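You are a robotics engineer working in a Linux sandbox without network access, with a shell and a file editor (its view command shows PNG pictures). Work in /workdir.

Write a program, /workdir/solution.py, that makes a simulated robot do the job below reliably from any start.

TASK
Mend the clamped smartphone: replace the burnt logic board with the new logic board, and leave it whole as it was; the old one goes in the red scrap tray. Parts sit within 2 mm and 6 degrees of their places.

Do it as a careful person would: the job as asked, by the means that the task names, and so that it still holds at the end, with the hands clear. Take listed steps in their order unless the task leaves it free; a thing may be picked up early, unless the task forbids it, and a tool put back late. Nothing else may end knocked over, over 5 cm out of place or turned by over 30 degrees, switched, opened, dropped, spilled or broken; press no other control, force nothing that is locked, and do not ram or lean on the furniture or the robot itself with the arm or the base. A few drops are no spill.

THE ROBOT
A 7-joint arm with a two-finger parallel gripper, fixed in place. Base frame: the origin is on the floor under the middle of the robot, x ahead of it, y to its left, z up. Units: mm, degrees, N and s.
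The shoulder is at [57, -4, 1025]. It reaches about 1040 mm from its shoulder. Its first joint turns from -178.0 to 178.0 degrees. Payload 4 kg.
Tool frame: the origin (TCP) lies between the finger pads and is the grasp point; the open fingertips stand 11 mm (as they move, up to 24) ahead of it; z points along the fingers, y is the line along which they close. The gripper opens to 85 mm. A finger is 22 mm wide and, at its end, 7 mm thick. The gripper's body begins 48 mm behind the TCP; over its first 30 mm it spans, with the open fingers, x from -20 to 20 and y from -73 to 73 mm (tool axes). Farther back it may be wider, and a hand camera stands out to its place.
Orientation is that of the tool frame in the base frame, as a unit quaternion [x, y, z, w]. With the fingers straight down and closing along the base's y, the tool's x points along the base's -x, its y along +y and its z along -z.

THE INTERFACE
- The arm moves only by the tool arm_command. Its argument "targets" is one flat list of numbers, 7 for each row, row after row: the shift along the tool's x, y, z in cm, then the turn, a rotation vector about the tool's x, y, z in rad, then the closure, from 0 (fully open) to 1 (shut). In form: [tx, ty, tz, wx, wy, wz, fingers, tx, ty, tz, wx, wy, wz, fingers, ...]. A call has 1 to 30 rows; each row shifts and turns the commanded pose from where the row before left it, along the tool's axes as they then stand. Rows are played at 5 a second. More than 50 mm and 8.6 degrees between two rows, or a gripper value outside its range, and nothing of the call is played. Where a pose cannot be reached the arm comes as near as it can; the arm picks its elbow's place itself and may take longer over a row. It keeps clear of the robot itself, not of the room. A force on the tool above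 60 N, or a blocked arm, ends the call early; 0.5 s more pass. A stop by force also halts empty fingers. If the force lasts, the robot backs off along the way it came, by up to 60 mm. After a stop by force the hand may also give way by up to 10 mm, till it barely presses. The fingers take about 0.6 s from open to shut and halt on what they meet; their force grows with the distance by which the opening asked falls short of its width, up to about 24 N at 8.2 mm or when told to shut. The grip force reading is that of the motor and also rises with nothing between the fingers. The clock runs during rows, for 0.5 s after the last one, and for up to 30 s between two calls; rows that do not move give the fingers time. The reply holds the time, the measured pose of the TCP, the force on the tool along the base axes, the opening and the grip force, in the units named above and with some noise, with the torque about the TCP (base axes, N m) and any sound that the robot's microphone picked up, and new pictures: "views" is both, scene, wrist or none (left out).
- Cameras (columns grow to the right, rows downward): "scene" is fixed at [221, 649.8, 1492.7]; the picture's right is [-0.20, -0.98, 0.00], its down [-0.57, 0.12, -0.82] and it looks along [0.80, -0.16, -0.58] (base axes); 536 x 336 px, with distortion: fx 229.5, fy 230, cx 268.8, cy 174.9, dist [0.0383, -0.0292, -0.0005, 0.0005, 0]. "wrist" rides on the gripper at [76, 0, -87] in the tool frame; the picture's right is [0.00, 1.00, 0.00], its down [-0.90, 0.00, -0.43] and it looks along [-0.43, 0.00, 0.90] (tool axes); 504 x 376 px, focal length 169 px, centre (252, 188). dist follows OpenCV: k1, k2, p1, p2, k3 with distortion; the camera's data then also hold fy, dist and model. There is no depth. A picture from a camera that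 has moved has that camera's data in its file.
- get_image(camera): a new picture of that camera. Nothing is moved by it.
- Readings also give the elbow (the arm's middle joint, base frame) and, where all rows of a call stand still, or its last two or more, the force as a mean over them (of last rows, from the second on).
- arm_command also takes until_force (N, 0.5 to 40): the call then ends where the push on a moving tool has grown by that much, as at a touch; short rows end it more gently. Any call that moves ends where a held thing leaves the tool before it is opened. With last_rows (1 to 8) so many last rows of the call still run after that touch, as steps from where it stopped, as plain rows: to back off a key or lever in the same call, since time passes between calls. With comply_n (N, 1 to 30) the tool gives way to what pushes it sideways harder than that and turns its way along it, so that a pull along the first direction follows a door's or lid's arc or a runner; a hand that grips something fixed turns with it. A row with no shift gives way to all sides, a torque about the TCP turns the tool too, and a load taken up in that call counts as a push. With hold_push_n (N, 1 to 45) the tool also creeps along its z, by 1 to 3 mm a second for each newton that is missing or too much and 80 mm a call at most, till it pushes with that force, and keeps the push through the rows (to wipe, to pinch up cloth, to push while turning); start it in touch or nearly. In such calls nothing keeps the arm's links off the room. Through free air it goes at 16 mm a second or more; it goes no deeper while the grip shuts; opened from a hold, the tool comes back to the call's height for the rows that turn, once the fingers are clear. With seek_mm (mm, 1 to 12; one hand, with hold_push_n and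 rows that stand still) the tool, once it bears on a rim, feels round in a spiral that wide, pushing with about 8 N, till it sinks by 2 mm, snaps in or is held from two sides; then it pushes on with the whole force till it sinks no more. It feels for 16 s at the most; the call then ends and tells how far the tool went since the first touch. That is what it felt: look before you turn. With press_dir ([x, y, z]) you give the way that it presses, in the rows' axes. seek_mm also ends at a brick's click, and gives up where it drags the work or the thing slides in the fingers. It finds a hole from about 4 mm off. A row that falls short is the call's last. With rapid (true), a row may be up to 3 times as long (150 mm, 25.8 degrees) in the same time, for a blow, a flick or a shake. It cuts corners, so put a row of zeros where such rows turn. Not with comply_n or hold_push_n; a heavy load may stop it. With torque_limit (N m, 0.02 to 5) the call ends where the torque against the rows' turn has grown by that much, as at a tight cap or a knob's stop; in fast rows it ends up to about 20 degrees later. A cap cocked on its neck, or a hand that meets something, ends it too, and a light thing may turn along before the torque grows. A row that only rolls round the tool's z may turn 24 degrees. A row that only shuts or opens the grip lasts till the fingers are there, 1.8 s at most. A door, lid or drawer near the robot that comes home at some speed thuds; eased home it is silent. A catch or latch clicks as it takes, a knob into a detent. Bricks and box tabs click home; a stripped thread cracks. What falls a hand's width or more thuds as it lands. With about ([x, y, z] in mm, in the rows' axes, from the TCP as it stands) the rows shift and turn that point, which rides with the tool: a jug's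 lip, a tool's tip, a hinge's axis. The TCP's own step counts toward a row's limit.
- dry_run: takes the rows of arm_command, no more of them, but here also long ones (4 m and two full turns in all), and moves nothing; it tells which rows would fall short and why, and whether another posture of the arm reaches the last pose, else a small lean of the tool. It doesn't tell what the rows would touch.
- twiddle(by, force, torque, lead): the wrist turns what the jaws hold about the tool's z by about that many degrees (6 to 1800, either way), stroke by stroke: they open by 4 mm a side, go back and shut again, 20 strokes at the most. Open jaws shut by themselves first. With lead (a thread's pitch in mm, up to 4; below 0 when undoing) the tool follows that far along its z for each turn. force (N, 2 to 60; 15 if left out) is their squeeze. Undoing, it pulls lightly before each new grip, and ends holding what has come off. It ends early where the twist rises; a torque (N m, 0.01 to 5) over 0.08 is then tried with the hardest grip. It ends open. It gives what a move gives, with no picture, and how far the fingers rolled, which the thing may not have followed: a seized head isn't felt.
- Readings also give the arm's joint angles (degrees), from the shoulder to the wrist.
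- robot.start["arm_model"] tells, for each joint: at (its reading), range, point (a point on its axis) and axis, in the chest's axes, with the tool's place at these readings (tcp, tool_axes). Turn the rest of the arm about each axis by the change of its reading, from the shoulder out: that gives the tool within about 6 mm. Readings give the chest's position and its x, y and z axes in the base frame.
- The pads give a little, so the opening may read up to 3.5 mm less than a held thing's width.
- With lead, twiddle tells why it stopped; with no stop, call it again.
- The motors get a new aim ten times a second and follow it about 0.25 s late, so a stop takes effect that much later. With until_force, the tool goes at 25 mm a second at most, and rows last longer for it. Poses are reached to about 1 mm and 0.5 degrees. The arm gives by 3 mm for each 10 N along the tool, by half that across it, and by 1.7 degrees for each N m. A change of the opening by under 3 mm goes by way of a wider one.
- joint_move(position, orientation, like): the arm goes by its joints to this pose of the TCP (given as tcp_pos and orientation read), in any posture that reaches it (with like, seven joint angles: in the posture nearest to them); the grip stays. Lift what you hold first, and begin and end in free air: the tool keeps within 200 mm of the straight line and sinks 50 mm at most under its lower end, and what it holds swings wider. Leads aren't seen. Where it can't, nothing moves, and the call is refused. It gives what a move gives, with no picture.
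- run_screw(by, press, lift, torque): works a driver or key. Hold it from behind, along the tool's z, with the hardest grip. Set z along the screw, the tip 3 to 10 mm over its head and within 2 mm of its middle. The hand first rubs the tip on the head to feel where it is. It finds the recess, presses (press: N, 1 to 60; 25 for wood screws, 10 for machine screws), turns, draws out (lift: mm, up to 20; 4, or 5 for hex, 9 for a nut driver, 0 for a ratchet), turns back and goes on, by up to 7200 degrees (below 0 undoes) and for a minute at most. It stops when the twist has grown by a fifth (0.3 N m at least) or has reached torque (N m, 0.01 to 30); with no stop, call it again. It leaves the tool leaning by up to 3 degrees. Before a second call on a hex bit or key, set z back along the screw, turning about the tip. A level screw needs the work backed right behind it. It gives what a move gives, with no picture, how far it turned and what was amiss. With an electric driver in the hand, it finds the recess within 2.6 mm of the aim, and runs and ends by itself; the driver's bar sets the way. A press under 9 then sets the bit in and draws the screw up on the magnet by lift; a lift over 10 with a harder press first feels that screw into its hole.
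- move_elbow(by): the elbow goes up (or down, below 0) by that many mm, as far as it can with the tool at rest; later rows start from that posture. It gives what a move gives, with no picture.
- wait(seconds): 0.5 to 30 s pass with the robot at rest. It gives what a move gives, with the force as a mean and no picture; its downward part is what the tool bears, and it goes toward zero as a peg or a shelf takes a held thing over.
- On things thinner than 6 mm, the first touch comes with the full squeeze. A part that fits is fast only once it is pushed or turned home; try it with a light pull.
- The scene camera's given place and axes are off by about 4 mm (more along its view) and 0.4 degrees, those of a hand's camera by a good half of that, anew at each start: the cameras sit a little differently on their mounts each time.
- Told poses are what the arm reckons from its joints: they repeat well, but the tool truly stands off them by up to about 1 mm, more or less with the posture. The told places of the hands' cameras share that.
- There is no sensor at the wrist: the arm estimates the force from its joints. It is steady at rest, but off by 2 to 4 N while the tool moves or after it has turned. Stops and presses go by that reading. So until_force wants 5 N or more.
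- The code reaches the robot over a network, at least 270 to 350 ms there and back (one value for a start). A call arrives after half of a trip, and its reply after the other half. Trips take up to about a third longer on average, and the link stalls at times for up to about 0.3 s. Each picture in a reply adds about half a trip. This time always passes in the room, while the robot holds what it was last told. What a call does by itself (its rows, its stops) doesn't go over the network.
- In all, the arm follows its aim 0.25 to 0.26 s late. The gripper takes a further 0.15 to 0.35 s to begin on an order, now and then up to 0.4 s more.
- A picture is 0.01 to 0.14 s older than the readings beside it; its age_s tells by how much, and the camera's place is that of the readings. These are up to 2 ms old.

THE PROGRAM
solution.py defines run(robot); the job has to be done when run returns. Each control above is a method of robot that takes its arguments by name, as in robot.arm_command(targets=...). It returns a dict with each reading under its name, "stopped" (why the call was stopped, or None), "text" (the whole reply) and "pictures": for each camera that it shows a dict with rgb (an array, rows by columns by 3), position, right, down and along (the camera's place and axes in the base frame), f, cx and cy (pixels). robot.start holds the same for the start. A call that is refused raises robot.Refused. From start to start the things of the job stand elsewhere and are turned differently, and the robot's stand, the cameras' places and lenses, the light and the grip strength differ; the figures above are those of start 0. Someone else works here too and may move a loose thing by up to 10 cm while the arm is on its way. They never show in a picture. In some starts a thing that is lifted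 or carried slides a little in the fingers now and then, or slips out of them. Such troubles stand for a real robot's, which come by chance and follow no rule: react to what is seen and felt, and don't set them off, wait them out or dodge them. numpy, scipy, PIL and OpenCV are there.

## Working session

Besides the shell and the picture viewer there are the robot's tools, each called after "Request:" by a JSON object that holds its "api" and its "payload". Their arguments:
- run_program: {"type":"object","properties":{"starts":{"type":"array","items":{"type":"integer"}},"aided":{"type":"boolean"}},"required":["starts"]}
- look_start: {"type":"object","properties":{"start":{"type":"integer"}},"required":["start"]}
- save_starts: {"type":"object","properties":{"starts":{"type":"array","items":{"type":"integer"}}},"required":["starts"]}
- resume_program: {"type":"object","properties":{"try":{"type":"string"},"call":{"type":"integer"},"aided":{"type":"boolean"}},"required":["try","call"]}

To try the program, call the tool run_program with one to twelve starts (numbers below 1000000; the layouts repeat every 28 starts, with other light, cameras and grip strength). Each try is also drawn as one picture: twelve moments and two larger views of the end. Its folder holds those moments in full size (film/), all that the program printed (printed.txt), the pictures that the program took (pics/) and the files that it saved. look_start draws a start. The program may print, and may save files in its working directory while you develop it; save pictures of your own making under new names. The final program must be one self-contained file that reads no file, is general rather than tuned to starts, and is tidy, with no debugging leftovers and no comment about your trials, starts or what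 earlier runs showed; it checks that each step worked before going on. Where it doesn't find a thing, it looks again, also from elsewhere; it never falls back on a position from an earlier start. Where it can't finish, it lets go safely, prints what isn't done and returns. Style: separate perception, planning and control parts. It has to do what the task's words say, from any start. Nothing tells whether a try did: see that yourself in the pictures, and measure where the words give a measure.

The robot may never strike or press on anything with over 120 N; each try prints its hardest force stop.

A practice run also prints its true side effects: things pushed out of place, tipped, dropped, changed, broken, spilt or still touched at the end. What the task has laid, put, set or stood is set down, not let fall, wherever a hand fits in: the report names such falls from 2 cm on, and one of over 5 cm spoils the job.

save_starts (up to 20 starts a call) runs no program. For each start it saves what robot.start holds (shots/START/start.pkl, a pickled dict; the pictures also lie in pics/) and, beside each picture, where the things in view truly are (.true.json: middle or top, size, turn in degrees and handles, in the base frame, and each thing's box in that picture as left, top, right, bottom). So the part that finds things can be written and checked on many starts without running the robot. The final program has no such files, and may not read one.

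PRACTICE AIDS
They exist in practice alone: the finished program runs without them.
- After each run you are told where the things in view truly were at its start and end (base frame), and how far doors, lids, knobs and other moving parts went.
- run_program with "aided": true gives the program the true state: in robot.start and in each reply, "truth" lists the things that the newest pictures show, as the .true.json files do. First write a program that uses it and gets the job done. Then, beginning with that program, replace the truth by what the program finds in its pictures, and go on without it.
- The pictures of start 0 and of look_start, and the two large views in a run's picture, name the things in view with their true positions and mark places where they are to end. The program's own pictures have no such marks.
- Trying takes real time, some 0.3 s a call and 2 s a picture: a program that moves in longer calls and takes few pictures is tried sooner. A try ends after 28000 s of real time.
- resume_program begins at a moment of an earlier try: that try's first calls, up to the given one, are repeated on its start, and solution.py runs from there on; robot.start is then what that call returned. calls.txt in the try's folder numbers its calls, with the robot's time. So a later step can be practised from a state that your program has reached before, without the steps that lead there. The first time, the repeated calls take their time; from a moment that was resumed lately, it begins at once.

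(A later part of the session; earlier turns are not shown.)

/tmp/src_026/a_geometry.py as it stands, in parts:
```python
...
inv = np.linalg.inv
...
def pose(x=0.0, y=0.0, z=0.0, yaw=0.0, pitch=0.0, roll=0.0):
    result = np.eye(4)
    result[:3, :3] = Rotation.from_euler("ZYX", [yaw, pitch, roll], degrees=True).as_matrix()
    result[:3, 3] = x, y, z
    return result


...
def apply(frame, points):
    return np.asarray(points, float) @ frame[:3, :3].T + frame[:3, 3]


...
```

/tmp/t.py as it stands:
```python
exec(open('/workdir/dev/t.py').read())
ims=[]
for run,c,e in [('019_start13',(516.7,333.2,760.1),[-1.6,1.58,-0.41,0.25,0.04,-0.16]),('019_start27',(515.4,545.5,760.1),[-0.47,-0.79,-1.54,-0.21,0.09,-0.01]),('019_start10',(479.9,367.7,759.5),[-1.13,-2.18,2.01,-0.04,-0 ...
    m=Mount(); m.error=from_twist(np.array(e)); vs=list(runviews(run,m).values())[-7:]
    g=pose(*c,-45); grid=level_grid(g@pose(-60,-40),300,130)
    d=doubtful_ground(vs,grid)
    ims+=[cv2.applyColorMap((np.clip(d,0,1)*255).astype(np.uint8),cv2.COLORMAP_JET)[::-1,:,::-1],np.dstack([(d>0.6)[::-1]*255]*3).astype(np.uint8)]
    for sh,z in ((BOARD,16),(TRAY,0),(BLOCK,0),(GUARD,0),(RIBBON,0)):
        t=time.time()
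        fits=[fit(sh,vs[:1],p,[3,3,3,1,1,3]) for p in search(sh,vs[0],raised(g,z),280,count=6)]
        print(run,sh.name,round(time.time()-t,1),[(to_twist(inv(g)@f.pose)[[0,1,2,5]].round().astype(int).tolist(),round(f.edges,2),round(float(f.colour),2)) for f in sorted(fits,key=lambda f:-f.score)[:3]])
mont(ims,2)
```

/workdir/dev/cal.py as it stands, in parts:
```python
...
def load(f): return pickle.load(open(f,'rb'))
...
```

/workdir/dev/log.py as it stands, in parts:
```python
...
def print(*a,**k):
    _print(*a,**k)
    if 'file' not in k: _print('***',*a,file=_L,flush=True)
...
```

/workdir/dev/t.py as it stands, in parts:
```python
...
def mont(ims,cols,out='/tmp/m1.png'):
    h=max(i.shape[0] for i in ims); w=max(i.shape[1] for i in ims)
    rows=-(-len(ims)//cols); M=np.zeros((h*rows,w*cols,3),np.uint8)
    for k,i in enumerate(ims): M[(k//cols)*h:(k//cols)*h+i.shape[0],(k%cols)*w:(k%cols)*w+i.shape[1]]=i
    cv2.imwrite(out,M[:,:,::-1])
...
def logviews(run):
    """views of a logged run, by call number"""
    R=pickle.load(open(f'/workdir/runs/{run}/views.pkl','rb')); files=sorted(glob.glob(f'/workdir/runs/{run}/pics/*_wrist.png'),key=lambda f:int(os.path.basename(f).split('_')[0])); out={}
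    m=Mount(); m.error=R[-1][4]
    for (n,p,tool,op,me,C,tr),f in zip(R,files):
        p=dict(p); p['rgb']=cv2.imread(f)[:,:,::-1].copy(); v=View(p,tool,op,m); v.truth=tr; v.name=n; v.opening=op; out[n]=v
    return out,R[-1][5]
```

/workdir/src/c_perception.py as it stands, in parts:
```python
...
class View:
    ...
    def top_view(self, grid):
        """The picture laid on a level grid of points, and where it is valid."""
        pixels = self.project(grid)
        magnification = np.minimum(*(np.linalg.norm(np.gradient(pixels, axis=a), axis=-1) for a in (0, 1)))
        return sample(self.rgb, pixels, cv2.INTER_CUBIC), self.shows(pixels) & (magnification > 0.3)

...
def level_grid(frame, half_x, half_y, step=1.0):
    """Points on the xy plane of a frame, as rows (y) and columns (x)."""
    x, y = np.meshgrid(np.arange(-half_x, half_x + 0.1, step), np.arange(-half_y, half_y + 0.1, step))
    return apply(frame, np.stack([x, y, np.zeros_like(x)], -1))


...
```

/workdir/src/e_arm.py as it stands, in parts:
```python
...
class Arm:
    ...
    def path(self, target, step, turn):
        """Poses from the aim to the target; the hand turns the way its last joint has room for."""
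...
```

```bash
cd /workdir && cat dev/flip.py dev/log.py dev/ed.py dev/build.sh dev/show.sh dev/sum.py; ls runs; ls runs/028_start7
```

```text
def _flip(job,part):
    # re-park at a turning spot, then turn
    sides=part.sides; part.sides=(sides[0],sides[0]); part.face_down=True
    g=job.sight(part,[],True)
    if g!=part.turning:
        job.pick(part,g); job.park(part); g=job.sight(part,[],True)
    print(part.name,g)
    job.pick(part,g); job.turn_over(part); job.rise(60)
    part.sides=sides; part.face_down=False
    job.arm.asked_opening=85
    for pl in ((-75,0,115,180,0),(0,-90,200,90,25)):
        job.look_from(pose(*part.place[:2,3],job.bench,heading(job.clamp)),*pl); print(part.name,_truth(job,part.name))
def run(robot):
    self=_resume(robot,'027_start7/state_95.pkl')
    _flip(self,self.ribbon); _flip(self,self.guard)
    self.transfer(self.new,self.park); _flip(self,self.new)


# ---- development logging
import pickle as _pk, sys as _sys, time as _time
np.set_printoptions(suppress=True,precision=1,linewidth=200)
_L=open('log.txt','w'); _S={'n':0,'job':None}; _R=[]
def _log(*a): print(*a,file=_L,flush=True)
def _rel(T):
    j=_S['job']
    return to_twist(T if j is None or j.clamp is None else inv(j.clamp)@T)
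def _where():
    f=_sys._getframe(2); out=[]
    while f and len(out)<3:
        if f.f_code.co_name not in ('move','lift','look','<genexpr>','<listcomp>','w','best_of'): out.append(f.f_code.co_name)
        f=f.f_back
    return '<'.join(out[:2])
_take=Arm.take
def _take2(self,reply):
    _take(self,reply); j=_S['job']; C=np.eye(4) if j is None or j.clamp is None else j.clamp
    T=inv(C)@self.tool; tipc=apply(T,[0,0,fingertip(self.opening)])
    heard=[l for l in reply['text'].splitlines() if l.startswith('heard')]
    s=f"#{_S['n']} t{reply['t']} {_where()} tip{tipc[:2]} low{self.lowest-C[2,3]:.1f} y{heading(T):.0f} p{np.degrees(np.arcsin(T[2,0])):.1f} w{self.opening} F{np.round(reply['ft_force']).astype(int)} {(reply['stopped'] or '')[:60]} {heard or ''}"
    if abs(np.degrees(np.arcsin(T[2,0])))>28 or abs(wrap(heading(T)-180))>60 and j and j.clamp is not None: s+=f" J{np.round(reply['joint angles']).astype(int)} r{self.workspace.roll(self.tool):.0f}"
    if 'short' in reply['text']: s+=' SHORT '+[l for l in reply['text'].splitlines() if 'short' in l][0][:200]
    if 'pictures' in reply and 'wrist' in reply['pictures']:
        p=reply['pictures']['wrist']; s+=f" PIC off{np.array(p['position'])-apply(self.tool,CAMERA_IN_TOOL)}"
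        _R.append((_S['n'],{k:v for k,v in p.items() if k!='rgb'},self.tool.copy(),self.opening,self.mount.error.copy(),C.copy(),reply.get('truth')))
        _pk.dump(_R,open('views.pkl','wb'))
        for t in reply.get('truth') or []:
            if j and j.held and t['name']==j.held.name and 'centre' in t: s+=f" TRUE{apply(inv(self.tool@j.held.in_hand),t['centre'])-[0,0,j.held.shape.size[2]/2+0]} {wrap(t['yaw']-heading(self.tool@j.held.in_hand)):.0f} tilt{t.get('tilt')}/{tilt(self.tool@j.held.in_hand):.0f}"
    _log(s); _S['n']+=1
Arm.take=_take2
_fit=fit
def fit(shape,views,guess,slack,*a,**k):
    f=_fit(shape,views,guess,slack,*a,**k)
    if 'start' not in k and 'sightings' not in _where() and (f.edges>0.6 or slack is not ANYHOW): _log(f"      fit {shape.name[-6:]} {_where()} n{len(views)} {_rel(f.pose)} d{to_twist(inv(guess)@f.pose)} e{f.edges:.2f} c{f.colour:.2f} s{f.seen:.2f}")
    return f
_init=Job.__init__
def _init2(self,robot): _init(self,robot); _S['job']=self
Job.__init__=_init2
_ch=Job.check_hold
def _ch2(self,part):
    _ch(self,part); _log('      in hand vs nominal',to_twist(part.held_by.tool(np.eye(4))@part.in_hand))
Job.check_hold=_ch2
_sv=Job.survey
def _sv2(self,r):
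    _sv(self,r); _log('      mount',to_twist(self.arm.mount.error).round(2).tolist(),'clamp',to_twist(self.clamp))
Job.survey=_sv2
_print=print
def print(*a,**k):
    _print(*a,**k)
    if 'file' not in k: _print('***',*a,file=_L,flush=True)
_cg=Job.choose_grip
def _cg2(self,part,failed,to_fit):
    g=_cg(self,part,failed,to_fit); _log("      grip",part.name,"DOWN"*part.face_down,_rel(part.place),(g.x,g.z,g.pitch,g.yaw),'overlap %.1f'%g.overlap(part.place,self.solids(part))); return g
Job.choose_grip=_cg2
_tr=Job.transfer
def _tr2(self,part,deliver):
    _pk.dump(dict(job={k:getattr(self,k) for k in ('clamp','tray','block')},plan=self.plan.__dict__,space=self.space.__dict__,left=len(self.steps),
        parts=[{k:getattr(p,k) for k in ('face_down','place','lost','seat')} for p in self.parts],mount=self.arm.mount.error,aim=self.arm.aim,asked=self.arm.asked_opening,n=_S['n']),open(f"state_{_S['n']-1}.pkl",'wb'))
    return _tr(self,part,deliver)
Job.transfer=_tr2
def _resume(robot,file):
    s=_pk.load(open('/workdir/runs/'+file,'rb')); Workspace.__init__=lambda self,start:self.__dict__.update(s['space'])
    job=Job(robot); job.__dict__.update(s['job']); job.plan=BenchPlan.__new__(BenchPlan); job.plan.__dict__.update(s['plan'])
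    for p,d in zip(job.parts,s['parts']): p.__dict__.update(d)
    job.steps=job.steps[-s['left']:]; job.arm.mount.error=s['mount']; job.arm.aim=s['aim']; job.arm.asked_opening=s['asked']; _S['n']=s['n']
    return job
def _truth(job,name):
    for t in job.arm.reply.get('truth') or []:
        if t['name']==name and 'centre' in t: return f"{apply(inv(job.clamp),t['centre'])} yaw{wrap(t['yaw']-heading(job.clamp)):.0f} tilt{t['tilt']}"
_fa=Job.find_again
def _fa2(self,part):
    r=_fa(self,part); _log('      found',part.name,'DOWN'*part.face_down,_rel(part.place),'truth',_truth(self,part.name)); return r
Job.find_again=_fa2
def sub(f,a,b):
    f='/workdir/src/'+f; s=open(f).read(); assert s.count(a)==1,(f,a,s.count(a)); open(f,'w').write(s.replace(a,b))
def between(f,a,b,new):
    f='/workdir/src/'+f; s=open(f).read(); assert s.count(a)==1,(f,a,s.count(a)); i=s.index(a); j=s.index(b,i+1) if b else len(s); open(f,'w').write(s[:i]+new+s[j:])
A,B,C,D,E,F='a_geometry.py b_shapes.py c_perception.py d_planning.py e_arm.py f_job.py'.split()
#!/bin/bash
cd /workdir; cat src/*.py "$@" > solution.py
#!/bin/bash
# usage: show.sh run from to
awk -v a="$2" -v b="$3" '/^#/{n=substr($1,2)+0} n>=a&&n<=b' /workdir/runs/$1/log.txt | sed 's/stopped in row \([0-9]*\): the force on the tool changed by as much a\?/TOUCH\1/; s/PIC off\[[^]]*\]//; s/<_ch2//; s/<_sv2//; s/  */ /g; s/\[ /[/g; s/-0\.\([] ]\)/0\1/g; s/\.\([] ]\)/\1/g' | cut -c1-${W:-170}
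import sys,re,glob
for pat in sys.argv[1:]:
  for d in sorted(glob.glob(f'/workdir/runs/{pat}*'),key=lambda s:(s.split('_start')[0],int(s.split('start')[1]))):
    L=open(d+'/log.txt').read().splitlines(); out=[]; n=0; push=0; cur=[]; low=1
    for l in L:
        if l.startswith('#'):
            n=int(l.split()[0][1:]); t=l.split()[1]
            if 'install<' in l and 'PIC' in l and 'let_go' not in l: push+=1
            if 'set_opening<let_go' in l: cur.append('@'+','.join(str(round(float(x))) for x in re.search(r'tip\[([^]]*)\]',l).group(1).split()))
            if 'look_from<look_for' in l: cur.append('L')
        elif 'in hand' in l:
            v=[float(x) for x in re.search(r'\[(.*)\]',l).group(1).split()]
            if abs(v[0])>1.5 or abs(v[1])>1.2 or abs(v[2])>1.3 or max(map(abs,v[3:]))>2:
                s=f'H{v}'.replace(' ','')
                if not any(c.split(':')[-1][:4]==s[:4] for c in cur): cur.append(f'#{n}:'+s)
        elif l.startswith('*** done'):
            out.append(l.split()[-2 if l.endswith('off') else -1][:5]+(f'x{push}' if push>1 else '')+' '+' '.join(c for c in cur if not (c[0]=='@' and push and c is cur[-1]))); push=0; cur=[]
        elif l.startswith('***'): cur.append(f'#{n}!'+l[4:70])
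    print(d.split('/')[-1],t,' | '.join(o.strip() for o in out),' '.join(cur))
002_start1
004_start0
005_start0
006_start0
007_start0
008_start0
009_start0
010_start0
011_start0
012_start0
013_start0
014_start0
015_start0
016_start0
017_start0
018_start0
019_start10
019_start13
019_start24
019_start27
020_start0
021_start0
022_start1
022_start2
022_start22
022_start27
022_start3
022_start4
023_start0
024_start27
024_start3
024_start5
024_start6
025_start27
025_start3
025_start6
025_start7
026_start10
026_start11
026_start12
026_start13
026_start14
026_start15
026_start16
026_start17
026_start8
026_start9
027_start7
028_start7
calls.txt
film
film.png
log.txt
pics
printed.txt
solution.py
state_180.pkl
views.pkl
```

```bash
cd /workdir && cat runs/028_start7/printed.txt | head -50; cut -c1-230 runs/028_start7/log.txt | head -150; cat dev/t.py
```

```text
ribbon connector Grip(x=-31.0, z=0, pitch=65, width=11.9, opening=19, yaw=180)
ribbon connector [ 126.7 -100.4    1.8] yaw-1 tilt180
ribbon connector [ 126.7 -100.4    1.8] yaw-1 tilt180
board guard Grip(x=-8.0, z=0, pitch=65, width=50.8, opening=58, yaw=180)
board guard [-105.3  -82.8    2.8] yaw-3 tilt180
board guard [-105.3  -82.8    2.8] yaw-3 tilt180
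new logic board Grip(x=-8.0, z=0, pitch=65, width=50.8, opening=58, yaw=180)
Traceback (most recent call last):
  File "solution.py", line 1548, in run
    self.transfer(self.new,self.park); _flip(self,self.new)
                                       ~~~~~^^^^^^^^^^^^^^^
  File "solution.py", line 1540, in _flip
    job.pick(part,g); job.turn_over(part); job.rise(60)
    ~~~~~~~~^^^^^^^^
  File "solution.py", line 1266, in pick
    self.reach_for(part, grip)
    ~~~~~~~~~~~~~~^^^^^^^^^^^^
  File "solution.py", line 1253, in reach_for
    raise Setback("the fingers did not come down on the ground beside it")
<run_path>.Setback: the fingers did not come down on the ground beside it
#0 t200.2 __init__<__init__ tip[614.9 343.7] low786.3 y134 p-15.0 w56.0 F[-1  0 -1]   PIC off[-0.6  0.3 -0.1]
      grip ribbon connector DOWN [-183.   -93.4    0.    -0.     0.    -0.1] (36.5, -0.2, -12, 0.0) overlap 0.2
#96 t201.8 rise<sight tip[162.  -21.7] low45.1 y179 p-15.1 w56.0 F[-1 -1  0]  
#97 t204.5 swing<sight tip[-138.6  -95.1] low44.7 y180 p-12.2 w16.0 F[ 0  0 -1]  
#98 t205.9 sight<_flip tip[-138.6  -95.5] low19.8 y180 p-12.1 w16.0 F[-2 -1 -1]   PIC off[-0.3  0.1 -0.2]
      fit nector sight<_flip n1 [-183.6  -93.6    0.    -0.     0.    -0.4] d[-0.6 -0.3  0.   0.  -0.  -0.2] e0.93 c0.95 s1.00
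#99 t207.3 home_in<reach_for tip[-139.6  -95.5] low3.7 y180 p-12.1 w16.0 F[-1  0 -2]  
#100 t208.3 home_in<reach_for tip[-139.4  -94.1] low5.5 y180 p-12.0 w16.0 F[-1 -1 -2]  
#101 t209.3 home_in<reach_for tip[-139.4  -94.2] low4.0 y180 p-12.0 w16.0 F[-1 -1 -2]  
#102 t210.3 home_in<reach_for tip[-139.4  -94.3] low4.1 y180 p-12.0 w16.0 F[-1  0 -2]  
#103 t213.1 feel_down<reach_for tip[-138.8  -93.6] low0.2 y180 p-12.0 w16.0 F[0 0 1] stopped in row 10: the force on the tool changed by as much  
#104 t214.7 feel_down<reach_for tip[-138.9  -93.4] low0.1 y180 p-11.9 w16.0 F[ 0 -1  5]  
#105 t215.9 ease<reach_for tip[-138.8  -94.2] low0.1 y180 p-12.0 w16.0 F[1 0 1]  
#106 t217.9 set_opening<pick tip[-138.9  -94.3] low0.2 y180 p-12.0 w12.0 F[0 0 0]   PIC off[-0.5  0.3 -0.2]
      fit nector pick<_flip n1 [-183.2  -93.8    0.1   -0.     0.    -0.9] d[ 0.4 -0.1  0.   0.  -0.  -0.5] e0.95 c0.90 s0.85
#107 t220.1 pick<_flip tip[-138.6  -94.3] low9.0 y180 p-12.0 w12.0 F[0 0 0]  
#108 t221.4 rise<pick tip[-139.2  -93.9] low34.6 y180 p-12.0 w12.0 F[ 0  0 -1]  
#109 t222.6 swing<carry tip[-139.2  -94.1] low34.1 y180 p-12.0 w12.0 F[0 1 0]   PIC off[-0.6  0.4 -0.2] TRUE[-0.2 -0.2  0.3] 0 tilt0/0
      fit nector follow<check_hold n1 [-183.5  -93.6   34.    -0.     0.    -0.8] d[ 0. -0. -0.  0. -0.  0.] e0.84 c0.90 s1.00
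      in hand vs nominal [-0.1  0.3 -0.3  0.1 -0.  -0.6]
#110 t228.8 swing<carry tip[ 166.6 -100.1] low34.2 y-180 p-12.0 w12.0 F[0 1 1]   PIC off[-0.5  0.6 -0.4] TRUE[-0.5  0.2  1.1] 1 tilt0/0
      fit nector follow<check_hold n1 [ 122.3 -100.    34.1   -0.3    0.    -0.3] d[ 0.  -0.  -0.1 -0.  -0.   0.1] e0.81 c0.92 s1.00
      in hand vs nominal [-0.1  0.3 -0.3  0.1 -0.  -0.6]
#111 t232.5 feel_down<lower_onto tip[ 166.7 -100.4] low4.3 y-180 p-12.0 w12.0 F[ 0 -1  0]  
#112 t235.4 feel_down<lower_onto tip[166.5 -99.8] low0.0 y-180 p-12.0 w12.0 F[0 0 1] stopped in row 10: the force on the tool changed by as much  
#113 t237.0 feel_down<lower_onto tip[166.5 -99.6] low0.0 y-180 p-12.0 w12.0 F[-1 -1  5]  
#114 t238.2 ease<let_go tip[ 166.6 -100.1] low0.0 y-180 p-12.0 w12.0 F[1 0 1]  
#115 t240.4 set_opening<let_go tip[ 166.4 -100. ] low0.1 y-179 p-12.0 w16.5 F[0 0 0]  
#116 t241.8 let_go<park tip[ 166.4 -100.4] low8.7 y-179 p-12.1 w16.5 F[ 0  0 -2]  
#117 t243.3 let_go<park tip[166.6 -99.5] low21.9 y-179 p-12.1 w16.5 F[ 0 -1  0]   PIC off[-0.4  0.4  0.2]
      fit nector let_go<park n1 [122.  -99.   -0.   -0.    0.    0.1] d[-0.2  0.5 -0.  -0.   0.   0.5] e0.94 c0.96 s1.00
      grip ribbon connector DOWN [122.  -99.   -0.   -0.    0.    0.1] (-31.0, 0, 65, 180) overlap 0.0
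#118 t244.7 rise<sight tip[ 167.3 -100. ] low45.6 y-179 p-12.0 w16.5 F[-1  1 -1]  
#119 t246.2 swing<sight tip[ 165.9 -100.3] low47.6 y-179 p0.0 w19.2 F[1 1 0]  
#120 t252.2 swing<sight tip[ 92.7 -99.4] low56.1 y0 p-0.2 w19.2 F[ 1  0 -2]   J[ 43  45  12  78 -11  57 -74] r-82
#121 t255.7 swing<sight tip[ 92.5 -99.5] low45.6 y0 p65.2 w19.2 F[-1 -2 -2]   J[  88   74   45   72   19   68 -118] r-84
#122 t257.1 sight<_flip tip[ 92.9 -99.8] low20.1 y0 p65.2 w19.2 F[ 0 -2  0]   J[  87   77   44   71   18   67 -120] r-84 PIC off[-0.4  0.7 -0.3]
      fit nector sight<_flip n1 [122.3 -99.7  -0.   -0.    0.   -0.3] d[ 0.3 -0.7 -0.   0.   0.  -0.4] e0.86 c0.86 s1.00
*** ribbon connector Grip(x=-31.0, z=0, pitch=65, width=11.9, opening=19, yaw=180)
#123 t258.4 home_in<reach_for tip[  93.4 -100.8] low4.7 y-0 p65.0 w19.2 F[-2 -1  1]   J[  87   78   44   70   18   67 -121] r-84
#124 t259.4 home_in<reach_for tip[ 92.9 -99.5] low4.6 y-0 p65.1 w19.2 F[-2 -1  0]   J[  87   78   44   69   18   67 -120] r-85
#125 t261.8 feel_down<reach_for tip[ 92.6 -99.1] low0.7 y-0 p64.5 w19.2 F[0 0 2] stopped in row 8: the force on the tool changed by as much a  J[  87   78   44   69   18   66 -120] r-84
#126 t263.4 feel_down<reach_for tip[ 92.7 -98.6] low0.7 y0 p64.6 w19.2 F[-1  0  6]   J[  87   79   44   69   18   66 -120] r-84
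#127 t264.6 ease<reach_for tip[ 92.7 -99. ] low1.1 y0 p64.7 w19.2 F[1 0 1]   J[  87   79   44   69   18   66 -121] r-84
#128 t266.9 set_opening<pick tip[ 92.7 -99.3] low1.2 y-0 p64.8 w12.0 F[1 0 1]   J[  87   79   44   69   18   67 -121] r-85 PIC off[-0.8  0.7 -0.6]
      fit nector pick<_flip n1 [122.5 -99.2   0.7  -0.    0.   -0.6] d[ 0.3  0.6 -0.  -0.   0.  -0.3] e0.88 c0.81 s0.75
#129 t269.0 pick<_flip tip[ 93.3 -99.9] low10.1 y-0 p65.1 w12.0 F[ 0 -1 -1]   J[  87   78   44   70   18   67 -120] r-84
#130 t270.3 rise<pick tip[ 93.3 -99.5] low33.8 y0 p65.1 w12.0 F[ 1 -1 -2]   J[  87   75   45   71   19   67 -119] r-84
#131 t271.5 swing<carry tip[ 93.3 -99.7] low34.6 y-0 p65.1 w12.0 F[ 1 -1 -2]   J[  87   75   45   71   19   68 -119] r-84 PIC off[-0.8  0.8 -0.9] TRUE[-0.8  0.5  1.1] 1 tilt0/0
      fit nector follow<check_hold n1 [123.1 -99.6  34.2  -0.   -0.2  -0.6] d[-0.2 -0.  -0.1  0.   0.1 -0. ] e0.94 c0.79 s0.98
      in hand vs nominal [ 0.5  0.2 -0.5 -0.  -0.2 -0.5]
#132 t273.7 turn_over<_flip tip[  92.6 -100.1] low117.1 y-0 p65.3 w12.0 F[ 0 -1  0]   J[  89   67   47   72   21   71 -114] r-85
#133 t277.9 swing<turn_over tip[  93.  -100.2] low127.1 y-0 p0.4 w12.0 F[ 2  2 -1]   J[ 47  41  19  73 -13  68 -73] r-82
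#134 t284.7 swing<turn_over tip[ 123.7 -100.3] low108.7 y149 p-0.3 w12.0 F[2 1 0]  
#135 t286.8 swing<turn_over tip[ 130.5 -100.2] low105.5 y179 p-0.6 w12.0 F[0 2 1]  
#136 t290.1 swing<turn_over tip[ 129.9 -100.2] low98.0 y179 p-45.5 w12.0 F[ 0  1 -1]   J[55 51 -4 77 49 74 52] r99
#137 t291.9 turn_over<_flip tip[ 130.2 -100.3] low59.1 y179 p-45.5 w12.0 F[-1  1  1]   J[55 54 -4 78 50 71 49] r99
#138 t293.2 turn_over<_flip tip[ 129.6 -100. ] low56.2 y179 p-45.7 w12.0 F[-2  1  5]   J[55 55 -4 78 50 71 49] r99
#139 t295.0 turn_over<_flip tip[114.2 -99.5] low48.6 y180 p-43.7 w12.0 F[-1  1  4]   J[55 55 -5 77 49 71 49] r98
#140 t296.6 turn_over<_flip tip[100.6 -99.2] low39.1 y179 p-37.8 w12.0 F[-1  0  2]   J[53 54 -7 78 47 68 50] r96
#141 t298.6 turn_over<_flip tip[ 90.4 -99.7] low28.7 y179 p-27.5 w12.0 F[0 1 0]  
#142 t300.9 turn_over<_flip tip[ 82.  -99.2] low18.5 y179 p-13.7 w12.0 F[1 0 1]  
#143 t303.3 turn_over<_flip tip[ 78.9 -99.1] low7.8 y179 p4.4 w12.0 F[-1  2  2]  
#144 t305.4 set_opening<turn_over tip[ 79.2 -99.1] low7.9 y179 p4.4 w19.2 F[0 1 1]  
#145 t306.9 turn_over<_flip tip[ 79.2 -99.1] low17.3 y179 p4.4 w19.2 F[0 2 0]  
#146 t308.4 rise<_flip tip[ 78.4 -99.4] low60.8 y179 p4.4 w19.2 F[1 2 0]  
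#147 t310.0 look_from<_flip tip[124.6 -99.5] low17.1 y180 p-0.5 w85.5 F[-1  1  3]   PIC off[-0.6  0.3 -0.2]
*** ribbon connector [ 126.7 -100.4    1.8] yaw-1 tilt180
#148 t314.0 look_from<_flip tip[ 123.3 -217.4] low73.5 y90 p25.0 w85.2 F[2 2 1]   J[ 13  26 -16 127  -7   4  25] r14 PIC off[-0.9  0.3 -0.1]
*** ribbon connector [ 126.7 -100.4    1.8] yaw-1 tilt180
      grip board guard DOWN [-100.3  -84.7    0.    -0.     0.    -0.4] (-8.0, 0, 65, 180) overlap -0.0
#149 t316.1 swing<sight tip[ 123.3 -212. ] low70.7 y90 p-0.1 w58.0 F[ 2  2 -2]   J[ 34  33   3 101  -2  46  15] r14
#150 t319.6 swing<sight tip[-102.6  -85. ] low54.7 y-1 p0.7 w58.0 F[3 1 0]   J[ 70  50  26  73 -22  62 -87] r-102
#151 t323.1 swing<sight tip[-106.8  -84.7] low42.6 y-1 p65.5 w58.0 F[ 0 -1  0]   J[  90   88   49   27    7  105 -115] r-105
#152 t324.5 sight<_flip tip[-106.5  -84.5] low17.4 y-1 p65.7 w58.0 F[0 0 0]   J[  89   90   49   25    7  105 -117] r-104 PIC off[-0.8  0.5 -0.6]
      fit  guard sight<_flip n1 [-100.   -84.4    0.    -0.     0.    -0.8] d[ 0.3  0.3 -0.  -0.   0.  -0.5] e0.95 c0.90 s1.00
*** board guard Grip(x=-8.0, z=0, pitch=65, width=50.8, opening=58, yaw=180)
#153 t325.9 home_in<reach_for tip[-105.6  -84.9] low1.3 y-1 p65.7 w58.0 F[0 0 0]   J[  88   93   48   21    6  107 -118] r-105
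#154 t326.9 home_in<reach_for tip[-107.3  -83.4] low2.9 y-1 p65.2 w58.0 F[ 0 -1 -1]   J[  88   92   48   21    6  107 -117] r-105
#155 t327.9 home_in<reach_for tip[-107.6  -84.4] low4.1 y-1 p65.2 w58.0 F[ 0 -1 -2]   J[  88   92   48   22    6  106 -118] r-105
#156 t328.9 home_in<reach_for tip[-107.3  -84.4] low4.0 y-1 p65.2 w58.0 F[ 0  0 -2]   J[  88   92   48   22    6  107 -117] r-105
#157 t331.3 feel_down<reach_for tip[-106.9  -84.6] low0.5 y-1 p65.2 w58.0 F[0 0 2] stopped in row 8: the force on the tool changed by as much a  J[  88   93   48   21    6  107 -118] r-105
#158 t333.0 feel_down<reach_for tip[-107.5  -84.4] low0.5 y-1 p65.4 w58.5 F[-1 -2  6]   J[  88   93   48   20    6  107 -118] r-105
#159 t334.4 ease<reach_for tip[-107.9  -84.7] low1.2 y-1 p65.2 w58.0 F[0 0 0]   J[  88   92   48   21    6  107 -118] r-105
#160 t336.4 set_opening<pick tip[-106.1  -84.1] low0.9 y-0 p65.1 w50.8 F[0 0 0]   J[  88   92   48   21    6  107 -117] r-104 PIC off[-0.9  0.4 -0.4]
      fit  guard pick<_flip n1 [-100.9  -84.1    0.5   -0.     0.    -1. ] d[-0.9  0.3  0.  -0.  -0.  -0.2] e0.96 c0.89 s0.93
#161 t338.6 pick<_flip tip[-106.2  -84.2] low10.0 y-0 p65.1 w50.8 F[-1  0  0]   J[  88   91   48   22    6  107 -117] r-104
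#162 t339.9 rise<pick tip[-105.8  -84.4] low33.9 y-0 p65.1 w50.8 F[-1  0  0]   J[  89   89   48   25    7  106 -115] r-104
#163 t341.1 swing<carry tip[-106.3  -84.1] low34.1 y-1 p64.6 w50.8 F[0 0 0]   J[  89   88   48   25    7  106 -115] r-104 PIC off[-0.7  0.7 -0.5] TRUE[-0.6  0.5  1.1] 1 tilt1/1
      fit  guard follow<check_hold n1 [-101.1  -84.1   33.6    0.     0.6   -0.9] d[ 0.1 -0.1  0.  -0.  -0.   0.1] e0.98 c0.91 s1.00
      in hand vs nominal [-1.2  0.1 -0.4  0.2  0.1 -0.1]
#164 t342.9 turn_over<_flip tip[-105.9  -84. ] low70.0 y-0 p64.7 w50.8 F[-1  0  1]   J[  90   85   49   28    8  106 -113] r-104
#165 t347.2 swing<turn_over tip[-103.   -83.3] low82.5 y-0 p-0.3 w50.8 F[1 3 1]   J[ 69  48  25  71 -21  66 -88] r-102
#166 t354.0 swing<turn_over tip[-98.9 -83.2] low67.0 y149 p-0.1 w50.8 F[2 2 2]  
#167 t356.1 swing<turn_over tip[-98.7 -83.1] low63.7 y179 p-0.0 w50.8 F[0 2 1]  
#168 t359.3 swing<turn_over tip[-101.   -82.6] low55.6 y179 p-44.9 w50.8 F[0 1 2]   J[76 68  1 47 36 93 51] r76
#169 t361.2 turn_over<_flip tip[-101.4  -83.6] low16.5 y179 p-44.8 w50.8 F[0 2 3]   J[76 70  1 47 36 90 49] r77
#170 t362.4 turn_over<_flip tip[-101.5  -83.4] low12.6 y179 p-44.9 w50.8 F[0 1 4]   J[76 71  1 47 36 90 49] r76
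#171 t363.8 turn_over<_flip tip[-105.1  -83. ] low12.3 y179 p-43.6 w50.8 F[ 2 -1  6]   J[76 70  0 48 36 89 49] r76
#172 t365.2 turn_over<_flip tip[-111.3  -82.8] low11.0 y179 p-37.5 w50.8 F[2 0 8]   J[74 67 -2 51 34 85 49] r75
#173 t367.1 turn_over<_flip tip[-116.8  -82.5] low10.9 y179 p-27.5 w50.8 F[ 0  0 10]  
#174 t369.3 turn_over<_flip tip[-123.3  -82.3] low10.4 y179 p-13.1 w50.8 F[ 0  3 10]  
#175 t372.3 turn_over<_flip tip[-125.9  -81.8] low9.8 y179 p5.0 w50.8 F[-2  5 11]  
#176 t374.8 set_opening<turn_over tip[-125.4  -82.1] low11.4 y179 p5.1 w58.0 F[0 3 3]  
#177 t376.4 turn_over<_flip tip[-123.1  -83.2] low16.2 y179 p5.1 w58.0 F[1 3 2]  
#178 t377.8 rise<_flip tip[-123.1  -83.2] low59.6 y179 p5.1 w58.0 F[1 3 1]  
#179 t379.3 look_from<_flip tip[-100.8  -83.9] low16.3 y-180 p0.4 w85.2 F[2 3 2]   PIC off[-0.6  0.4 -0.4]
*** board guard [-105.3  -82.8    2.8] yaw-3 tilt180
#180 t383.2 look_from<_flip tip[-101. -200.] low73.9 y90 p24.7 w85.2 F[2 2 2]   J[ 78  27  18 124  -8   6 -11] r-14 PIC off[-0.7  0.3 -0.3]
*** board guard [-105.3  -82.8    2.8] yaw-3 tilt180
      grip new logic board  [-201.6  -22.7   16.1   -0.     0.    -6.3] (-5, -0.4, -15, 0.0) overlap -15.7
#181 t387.4 swing<sight tip[-199.8  -22.8] low45.9 y174 p-14.6 w55.2 F[0 0 3]  
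#182 t388.6 sight<transfer tip[-199.8  -22.5] low37.0 y174 p-14.6 w55.2 F[0 1 3]   PIC off[-0.5 -0.1 -0.2]
      fit  board sight<transfer n1 [-201.8  -22.5   16.1   -0.     0.    -6.1] d[-0.2  0.3 -0.   0.   0.   0.2] e0.89 c0.90 s1.00
#183 t389.9 home_in<reach_for tip[-199.6  -22.9] low22.2 y174 p-14.6 w55.2 F[0 2 2]  
#184 t390.9 home_in<reach_for tip[-199.8  -22.8] low22.7 y174 p-15.1 w55.2 F[0 2 2]  
#185 t392.0 home_in<reach_for tip[-199.7  -22.8] low22.5 y174 p-15.1 w55.2 F[0 2 2]  
#186 t394.0 feel_down<reach_for tip[-200.   -22.6] low16.7 y174 p-15.1 w55.2 F[0 0 1]  
#187 t396.0 set_opening<pick tip[-199.7  -22.5] low16.1 y174 p-15.2 w50.8 F[0 0 0]   PIC off[-0.3  0.5  0. ]
      fit  board pick<transfer n1 [-201.3  -22.7   16.1   -0.     0.    -7.2] d[ 0.5 -0.2  0.   0.  -0.  -1.1] e0.85 c0.90 s0.80
#188 t398.1 pick<transfer tip[-199.7  -22.6] low24.4 y174 p-15.0 w50.8 F[ 1 -1 -1]  
#189 t399.2 rise<pick tip[-199.6  -22.5] low33.6 y174 p-15.1 w50.8 F[ 1 -1 -2]  
#190 t400.4 swing<carry tip[-199.8  -22.3] low33.8 y174 p-15.0 w50.8 F[ 1 -1 -1]   PIC off[-0.6  0.1 -0.6] TRUE[-0.3  0.1  0.5] 1 tilt0/0
      fit  board follow<check_hold n1 [-201.   -22.6   33.9    0.     0.2   -7.2] d[ 0.5 -0.1  0.1 -0.   0.   0.1] e0.93 c0.89 s0.96
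      in hand vs nominal [ 1.5 -0.4 -0.4 -0.   0.2 -1.3]
#191 t403.2 swing<carry tip[-127.7    1.4] low33.1 y-178 p-15.2 w50.8 F[0 0 0]   PIC off[-0.9  0.2  0. ] TRUE[-1.6  0.3  1.1] 1 tilt0/0
      fit  board follow<check_hold n1 [-129.     1.1   33.2   -0.2   -0.     0.3] d[-0.3  0.3 -0.  -0.  -0.1  0.1] e0.87 c0.91 s0.97
      in hand vs nominal [ 1.5 -0.4 -0.4 -0.   0.2 -1.3]
#192 t406.6 feel_down<lower_onto tip[-127.9    0.6] low5.8 y-178 p-15.2 w50.8 F[ 1 -1 -1]  
#193 t408.7 feel_down<lower_onto tip[-128.2    1.2] low0.2 y-178 p-15.1 w50.8 F[0 0 2] stopped in row 6: the force on the tool changed by as much a 
#194 t410.3 feel_down<lower_onto tip[-128.1    1.1] low0.1 y-178 p-15.2 w50.8 F[-1 -2  6]  
#195 t411.6 ease<let_go tip[-128.2    1.2] low0.2 y-178 p-15.0 w50.8 F[0 0 2]  
#196 t413.6 set_opening<let_go tip[-128.4    1.1] low1.2 y-178 p-15.0 w56.0 F[-1  0  1]  
#197 t415.0 let_go<park tip[-128.2    1.3] low9.4 y-178 p-15.1 w56.0 F[-1  0  0]  
#198 t416.4 let_go<park tip[-128.3    0.9] low22.7 y-178 p-15.0 w56.0 F[0 0 0]   PIC off[-0.4  0.3 -0.1]
      fit  board let_go<park n1 [-129.2    0.9    0.    -0.     0.     1.4] d[-0.   0.3  0.  -0.  -0.   1.2] e0.81 c0.93 s1.00
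      grip new logic board DOWN [-129.2    0.9    0.    -0.     0.     1.4] (-5, -0.4, -15, 0.0) overlap 0.4
#199 t418.0 sight<_flip tip[-127.     1.1] low20.5 y-178 p-15.0 w56.0 F[0 0 1]   PIC off[-0.9  0.5 -0.3]
      fit  board sight<_flip n1 [-129.1    1.     0.    -0.     0.     1.7] d[ 0.1  0.1  0.  -0.  -0.   0.3] e0.85 c0.94 s1.00
#200 t419.5 home_in<reach_for tip[-127.     0.8] low6.1 y-178 p-15.2 w56.0 F[0 0 1]  
#201 t420.5 home_in<reach_for tip[-127.1    0.9] low6.3 y-178 p-15.0 w56.0 F[0 0 0]  
#202 t421.5 home_in<reach_for tip[-127.    1.] low6.2 y-178 p-15.2 w56.0 F[-1 -1  0]  
#203 t422.7 home_in<reach_for tip[-126.6    1.3] low6.9 y-178 p-14.8 w56.0 F[-1  0  0]  
#204 t425.8 feel_down<reach_for tip[-126.9    1.6] low-0.0 y-178 p-14.8 w56.0 F[0 1 1] stopped in row 11: the force on the tool changed by as much  
#205 t427.4 feel_down<reach_for tip[-126.9    1.8] low-0.1 y-178 p-14.7 w56.0 F[-1  0  5]  
#206 t428.6 ease<reach_for tip[-126.9    1.5] low0.5 y-178 p-14.9 w56.0 F[0 1 0]  
#207 t430.7 set_opening<pick tip[-126.6    1.5] low0.2 y-178 p-14.7 w50.8 F[0 1 1]   PIC off[-0.5  0.  -0.2]
      fit  board pick<_flip n1 [-129.4    1.5   -0.1   -0.     0.     1.3] d[-0.2  0.5  0.  -0.  -0.  -0.4] e0.87 c0.93 s0.83
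#208 t432.9 pick<_flip tip[-126.3    1.2] low8.0 y-178 p-14.8 w50.8 F[0 0 0]  
#209 t434.1 rise<pick tip[-126.9    1.8] low34.1 y-178 p-14.7 w50.8 F[ 1  0 -1]  
"""offline helpers"""
import sys,pickle,json,glob,time,os
_src=''.join(open(f).read() for f in sorted(glob.glob('/workdir/src/*.py')))
exec(compile(_src,'src','exec'))
np.set_printoptions(suppress=True,precision=2,linewidth=170)
CAMT=np.eye(4); CAMT[:3,:3]=np.column_stack([[0,1,0],[-0.9026,0,-0.4305],[-0.4305,0,0.9026]]); CAMT[:3,3]=[76,0,-87]
def mkview(pic,opening,mount,tool=None):
    v=View(pic,np.eye(4),0,mount) if tool is None else None
    return View(pic,v.told@inv(CAMT) if tool is None else tool,opening,mount)
def lv(f,opening,mount):
    r=pickle.load(open(f if f.endswith('pkl') else f'/workdir/runs/{f}.pkl','rb')); v=mkview(r['pictures']['wrist'],opening,mount); v.truth=r.get('truth'); v.name=f; return v
def draw(view,items,scale=3,crop=None,mask=True):
    im=cv2.resize(view.rgb,None,fx=scale,fy=scale,interpolation=cv2.INTER_CUBIC)
    if mask:
        for c in cv2.findContours(cv2.resize(view.clear,None,fx=scale,fy=scale,interpolation=cv2.INTER_NEAREST),cv2.RETR_LIST,cv2.CHAIN_APPROX_SIMPLE)[0]: cv2.polylines(im,[c],True,(0,255,255),1)
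    allp=[]
    for shape,fr in items:
        m=edge_matches(shape,fr,view,1.5); P,off,st,vis=shape.points,m.offset,m.strength,m.visible
        px=view.project(apply(fr,P)); allp.append(px)
        for p,o,s,w in zip(px,off,st,vis):
            if w: cv2.circle(im,tuple(np.round(((p+0.5)*scale-0.5)*4).astype(int)),5,(0,255,0) if abs(o)<0.9 and s>0.5 else (255,0,255),-1,cv2.LINE_AA,2)
    if crop and allp:
        c=np.concatenate(allp); c=(c.min(0)+c.max(0))/2*scale; h=crop//2
        im=cv2.copyMakeBorder(im,h,h,h,h,cv2.BORDER_CONSTANT); x,y=np.clip(c.astype(int),0,[im.shape[1]-2*h,im.shape[0]-2*h]); im=im[y:y+2*h,x:x+2*h]
    return im
def mont(ims,cols,out='/tmp/m1.png'):
    h=max(i.shape[0] for i in ims); w=max(i.shape[1] for i in ims)
    rows=-(-len(ims)//cols); M=np.zeros((h*rows,w*cols,3),np.uint8)
    for k,i in enumerate(ims): M[(k//cols)*h:(k//cols)*h+i.shape[0],(k%cols)*w:(k%cols)*w+i.shape[1]]=i
    cv2.imwrite(out,M[:,:,::-1])
def fs(f): return f'{to_twist(f.pose)} e{f.edges:.2f} c{f.colour:.2f} s{f.seen:.2f}'
M0=Mount(); M0.error=from_twist(np.array([0.595,0.55,-3.65,-0.026,0.074,-0.09]))
def runviews(run,mount,openings=None):
    out={}
    for f in sorted(glob.glob(f'/workdir/runs/{run}/pics/*_wrist.png')):
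        pic=json.load(open(f[:-3]+'json')); pic['rgb']=cv2.imread(f)[:,:,::-1].copy(); n=int(os.path.basename(f).split('_')[0])
        v=mkview(pic,(openings or {}).get(n,85),mount); v.name=n; v.pic=pic; out[n]=v
    return out
def logviews(run):
    """views of a logged run, by call number"""
    R=pickle.load(open(f'/workdir/runs/{run}/views.pkl','rb')); files=sorted(glob.glob(f'/workdir/runs/{run}/pics/*_wrist.png'),key=lambda f:int(os.path.basename(f).split('_')[0])); out={}
    m=Mount(); m.error=R[-1][4]
    for (n,p,tool,op,me,C,tr),f in zip(R,files):
        p=dict(p); p['rgb']=cv2.imread(f)[:,:,::-1].copy(); v=View(p,tool,op,m); v.truth=tr; v.name=n; v.opening=op; out[n]=v
    return out,R[-1][5]
```

```bash
cd /workdir && W=200 dev/show.sh 028_start7 209 260 | grep -v home_in; cat runs/028_start7/calls.txt | tail -3
```

```text
#209 t434.1 rise<pick tip[-126.9 1.8] low34.1 y-178 p-14.7 w50.8 F[1 0 -1] 
#210 t435.3 swing<carry tip[-127 1.8] low34.2 y-178 p-14.8 w50.8 F[1 0 -1] TRUE[-0.6 -0.5 1.4] -0 tilt0/0
 fit board follow<check_hold n1 [-129.8 1.4 33.8 0.1 0 1.5] d[-0.1 -0.3 0 0 0 0 ] e0.87 c0.92 s0.97
 in hand vs nominal [-0.1 0.1 -0.7 0 -0.3 -0.3]
#211 t440.0 swing<carry tip[-120.3 79.6] low33.4 y-140 p-14.9 w50.8 F[0 -1 1] TRUE[-0.9 -0.5 1.1] 0 tilt0/0
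 fit board follow<check_hold n1 [-122.5 77.6 33.1 0.4 0.1 39.8] d[-0.2 -0.2 -0.1 0 0.1 0 ] e0.93 c0.94 s0.97
 in hand vs nominal [-0.1 0.1 -0.7 0 -0.3 -0.3]
#212 t443.4 feel_down<lower_onto tip[-120.3 79.4] low4.5 y-140 p-14.7 w50.8 F[0 0 1] 
#213 t446.5 feel_down<lower_onto tip[-120.5 80 ] low0.2 y-140 p-14.7 w50.8 F[-1 0 -1] TOUCH11 
#214 t448.1 feel_down<lower_onto tip[-120.5 79.9] low0.2 y-139 p-14.8 w50.8 F[0 0 2] 
#215 t449.4 ease<let_go tip[-120.4 79.8] low0.2 y-140 p-14.7 w50.8 F[-1 0 -1] 
#216 t451.4 set_opening<let_go tip[-120.6 79.6] low1.2 y-140 p-14.7 w56.0 F[-1 0 -2] 
#217 t452.8 let_go<park tip[-120.5 79.3] low9.1 y-140 p-14.7 w56.0 F[0 0 -2] 
#218 t454.2 let_go<park tip[-121.1 79.3] low22.9 y-140 p-14.7 w56.0 F[-1 0 -2] 
 fit board let_go<park n1 [-123 77.7 0 0 0 40.1] d[-0.6 -0.1 0 0 0 -0.2] e0.86 c0.96 s1.00
 grip new logic board DOWN [-123 77.7 0 0 0 40.1] (-8.0, 0, 65, 180) overlap -0.0
#219 t455.8 rise<sight tip[-120.9 79.3] low45.7 y-139 p-14.7 w56.0 F[0 0 -2] 
#220 t457.8 swing<sight tip[-115.1 51.8] low48.7 y-140 p0.0 w58.0 F[0 1 -1] 
#221 t463.8 swing<sight tip[-120.1 49.4] low58.3 y40 p-0.0 w58.0 F[4 3 -2] J[55 74 -5 14 5 91 -61] r-61
#222 t468.0 swing<sight tip[-128.1 72.9] low45.9 y41 p64.7 w58.0 F[2 0 -1] J[92 76 33 55 41 57 -113] r-62
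#223 t469.4 sight<_flip tip[-127.9 72.5] low20.8 y40 p64.9 w58.0 F[1 0 -2] J[92 78 33 54 41 57 -114] r-62 
 fit board sight<_flip n1 [-122.7 77.6 0 0 0 40 ] d[0.2 -0.3 0 0 0 -0.2] e0.87 c0.94 s1.00
*** new logic board Grip(x=-8.0, z=0, pitch=65, width=50.8, opening=58, yaw=180)
#228 t476.0 feel_down<reach_for tip[-128.1 74.3] low8.8 y40 p63.5 w58.0 F[1 -1 1] TOUCH5 J[91 79 32 54 40 55 -114] r-62
#229 t477.7 feel_down<reach_for tip[-128.7 74.1] low7.8 y40 p63.2 w58.0 F[1 -2 5] J[91 79 32 54 40 55 -114] r-62
227 474.2 s arm_command
228 476.0 s arm_command
229 477.7 s arm_command
```

View /workdir/runs/028_start7/film.png

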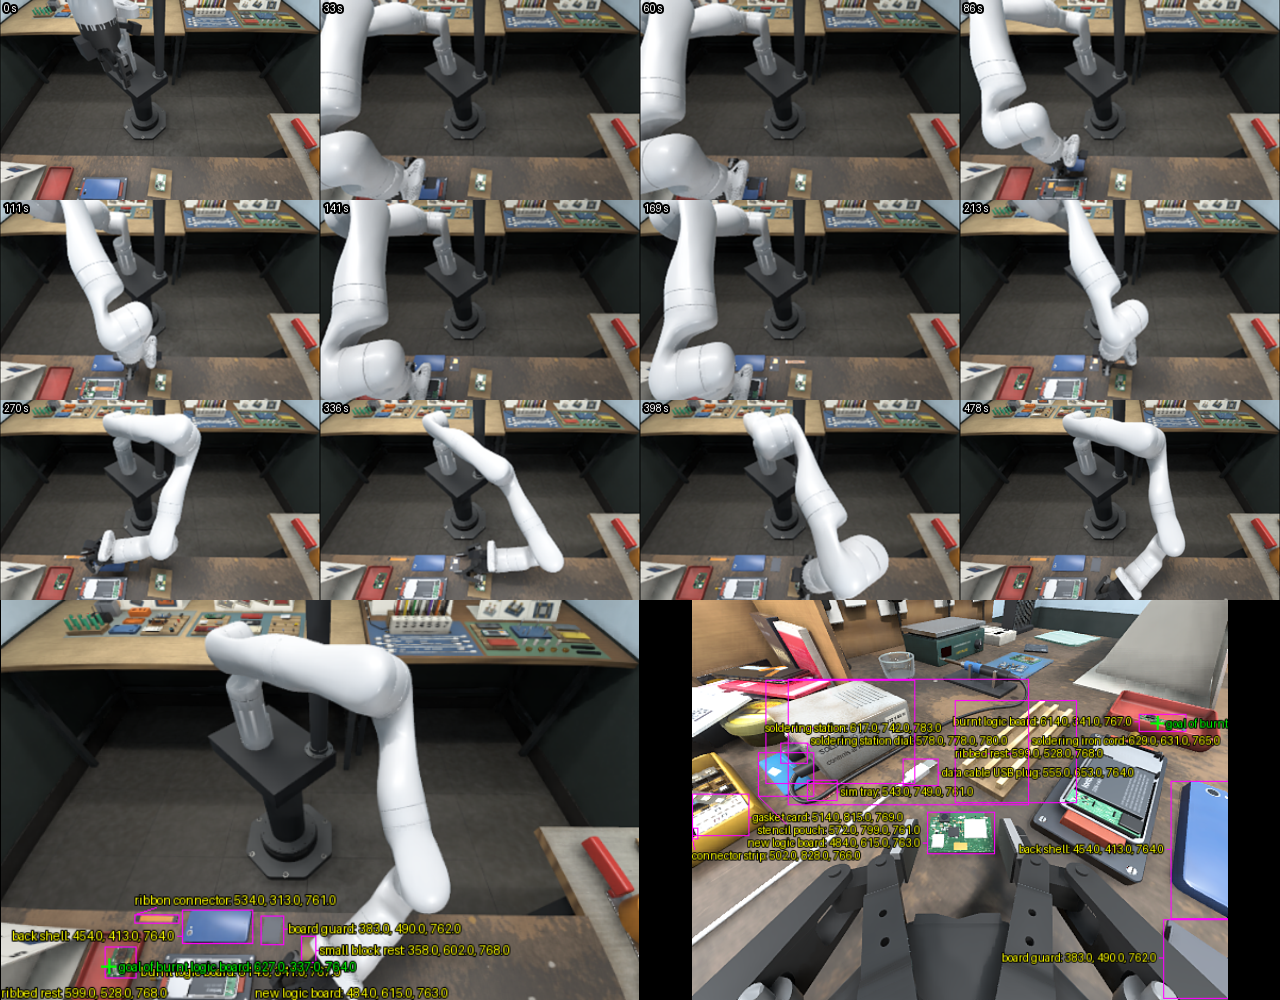

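```bash
cd /workdir && cat > /tmp/a.py <<'E'
exec(open('dev/t.py').read())
R=pickle.load(open('runs/028_start7/views.pkl','rb'))
for n,p,tool,op,me,C,tr in R:
    for t in tr or []:
        if 'tray' in t['name'] and 'scrap' in t['name'] and 'centre' in t: print(n,apply(inv(C),t['centre']),end='; ')
print()
files=sorted(glob.glob('runs/028_start7/pics/*_wrist.png'),key=lambda f:int(os.path.basename(f).split('_')[0])); print([os.path.basename(f)[:3] for f in files],[r[0] for r in R])
E
python3 /tmp/a.py; ls runs/028_start7/pics | head -5; cat dev/data.py
```

```text
0 [627. 341. 769.]; 98 [172.37 -14.73   9.78]; 106 [172.37 -14.73   9.78]; 109 [172.37 -14.73   9.78]; 110 [172.37 -14.73   9.78]; 117 [172.37 -14.73   9.78]; 122 [172.37 -14.73   9.78]; 128 [172.37 -14.73   9.78]; 131 [172.37 -14.73   9.78]; 147 [175.2  -14.72   9.78]; 148 [175.21 -17.55   9.78]; 152 [175.21 -17.55   9.78]; 160 [175.21 -17.55   9.78]; 163 [175.21 -17.55   9.78]; 179 [175.21 -17.55   9.78]; 180 [175.21 -17.55   9.78]; 182 [175.21 -17.55   9.78]; 187 [175.21 -17.55   9.78]; 190 [175.21 -17.55   9.78]; 191 [175.21 -17.55   9.78]; 198 [175.21 -17.55   9.78]; 199 [175.21 -17.55   9.78]; 207 [175.21 -17.55   9.78]; 210 [175.21 -17.55   9.78]; 
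['120', '124', '133', '136', '137', '146', '152', '158', '162', '180', '181', '186', '194', '198', '216', '217', '219', '224', '228', '229', '236', '237', '246', '249', '250', '258', '264'] [0, 98, 106, 109, 110, 117, 122, 128, 131, 147, 148, 152, 160, 163, 179, 180, 182, 187, 190, 191, 198, 199, 207, 210, 211, 218, 223]
120_wrist.json
120_wrist.png
124_wrist.json
124_wrist.png
133_wrist.json
"""dataset of (view, thing, pose) from aided runs"""
exec(open('/workdir/dev/t.py').read())
NAMES={'back shell':'SHELL','board guard':'GUARD','ribbon connector':'RIBBON','burnt logic board':'BURNT_BOARD','new logic board':'BOARD','red scrap tray':'TRAY'}
def shape_of(n): return globals().get(NAMES[n],BOARD)
def runs(*pats): return [os.path.basename(d) for p in pats for d in sorted(glob.glob(f'/workdir/runs/{p}*')) if os.path.exists(d+'/views.pkl')]
def lines(run): return {int(l.split()[0][1:]):l for l in open(f'/workdir/runs/{run}/log.txt') if l.startswith('#')}
def truepose(t,C):
    s=shape_of(t['name']); c=t['centre']
    return pose(c[0],c[1],c[2]-s.size[2]/2-760+C[2,3],t['yaw'])
def samples(run,kinds=('sight<','let_go<','look_from<look_for','set_opening<pick')):
    V,C=logviews(run); L=lines(run)
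    for n,v in V.items():
        kind=[k for k in kinds if k in L[n]]
        if not kind: continue
        T={t['name']:t for t in v.truth or [] if t['name'] in NAMES and 'centre' in t and t['name']!='red scrap tray'}
        for name,t in T.items():
            if t.get('tilt',0)>1: continue
            p=truepose(t,C); rel=apply(inv(C),p[:3,3])
            covered=any(o is not t and np.hypot(*(np.array(o['centre'][:2])-t['centre'][:2]))<60 and o['centre'][2]>t['centre'][2]+0.5 for o in T.values())
            if covered: continue
            if kind[0]!='look_from<look_for' and np.linalg.norm(p[:2,3]-apply(v.tool,[0,0,22])[:2])>50: continue
            if np.linalg.norm(p[:3,3]-v.camera[:3,3])>260: continue
            yield run,n,kind[0],name,v,p,rel
```

```bash
cd /workdir && cat > /tmp/a.py <<'E'
exec(open('dev/t.py').read())
V,C=logviews('028_start7')
ims=[]
for n,p in ((179,C@pose(-105.3,-82.8,4,-3)),(180,C@pose(-105.3,-82.8,4,-3)),(152,C@pose(-100,-84.4,4,-0.8))):
    g=level_grid(p,30,35,0.15)
    im=V[n].top_view(g)[0][::-1].copy()
    for x in range(-30,31,10): cv2.line(im,(int((x+30)/0.15),0),(int((x+30)/0.15),8),(255,255,0))
    for y in range(-30,31,10): cv2.line(im,(0,int((35-y)/0.15)),(8,int((35-y)/0.15)),(255,255,0))
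    ims.append(im); print(im[200:260,170:230].reshape(-1,3).mean(0))
mont(ims,3)
E
python3 /tmp/a.py
```

```text
[127.1  143.01 162.76]
[162.3  180.87 202.95]
[181.99 190.79 196.42]
```

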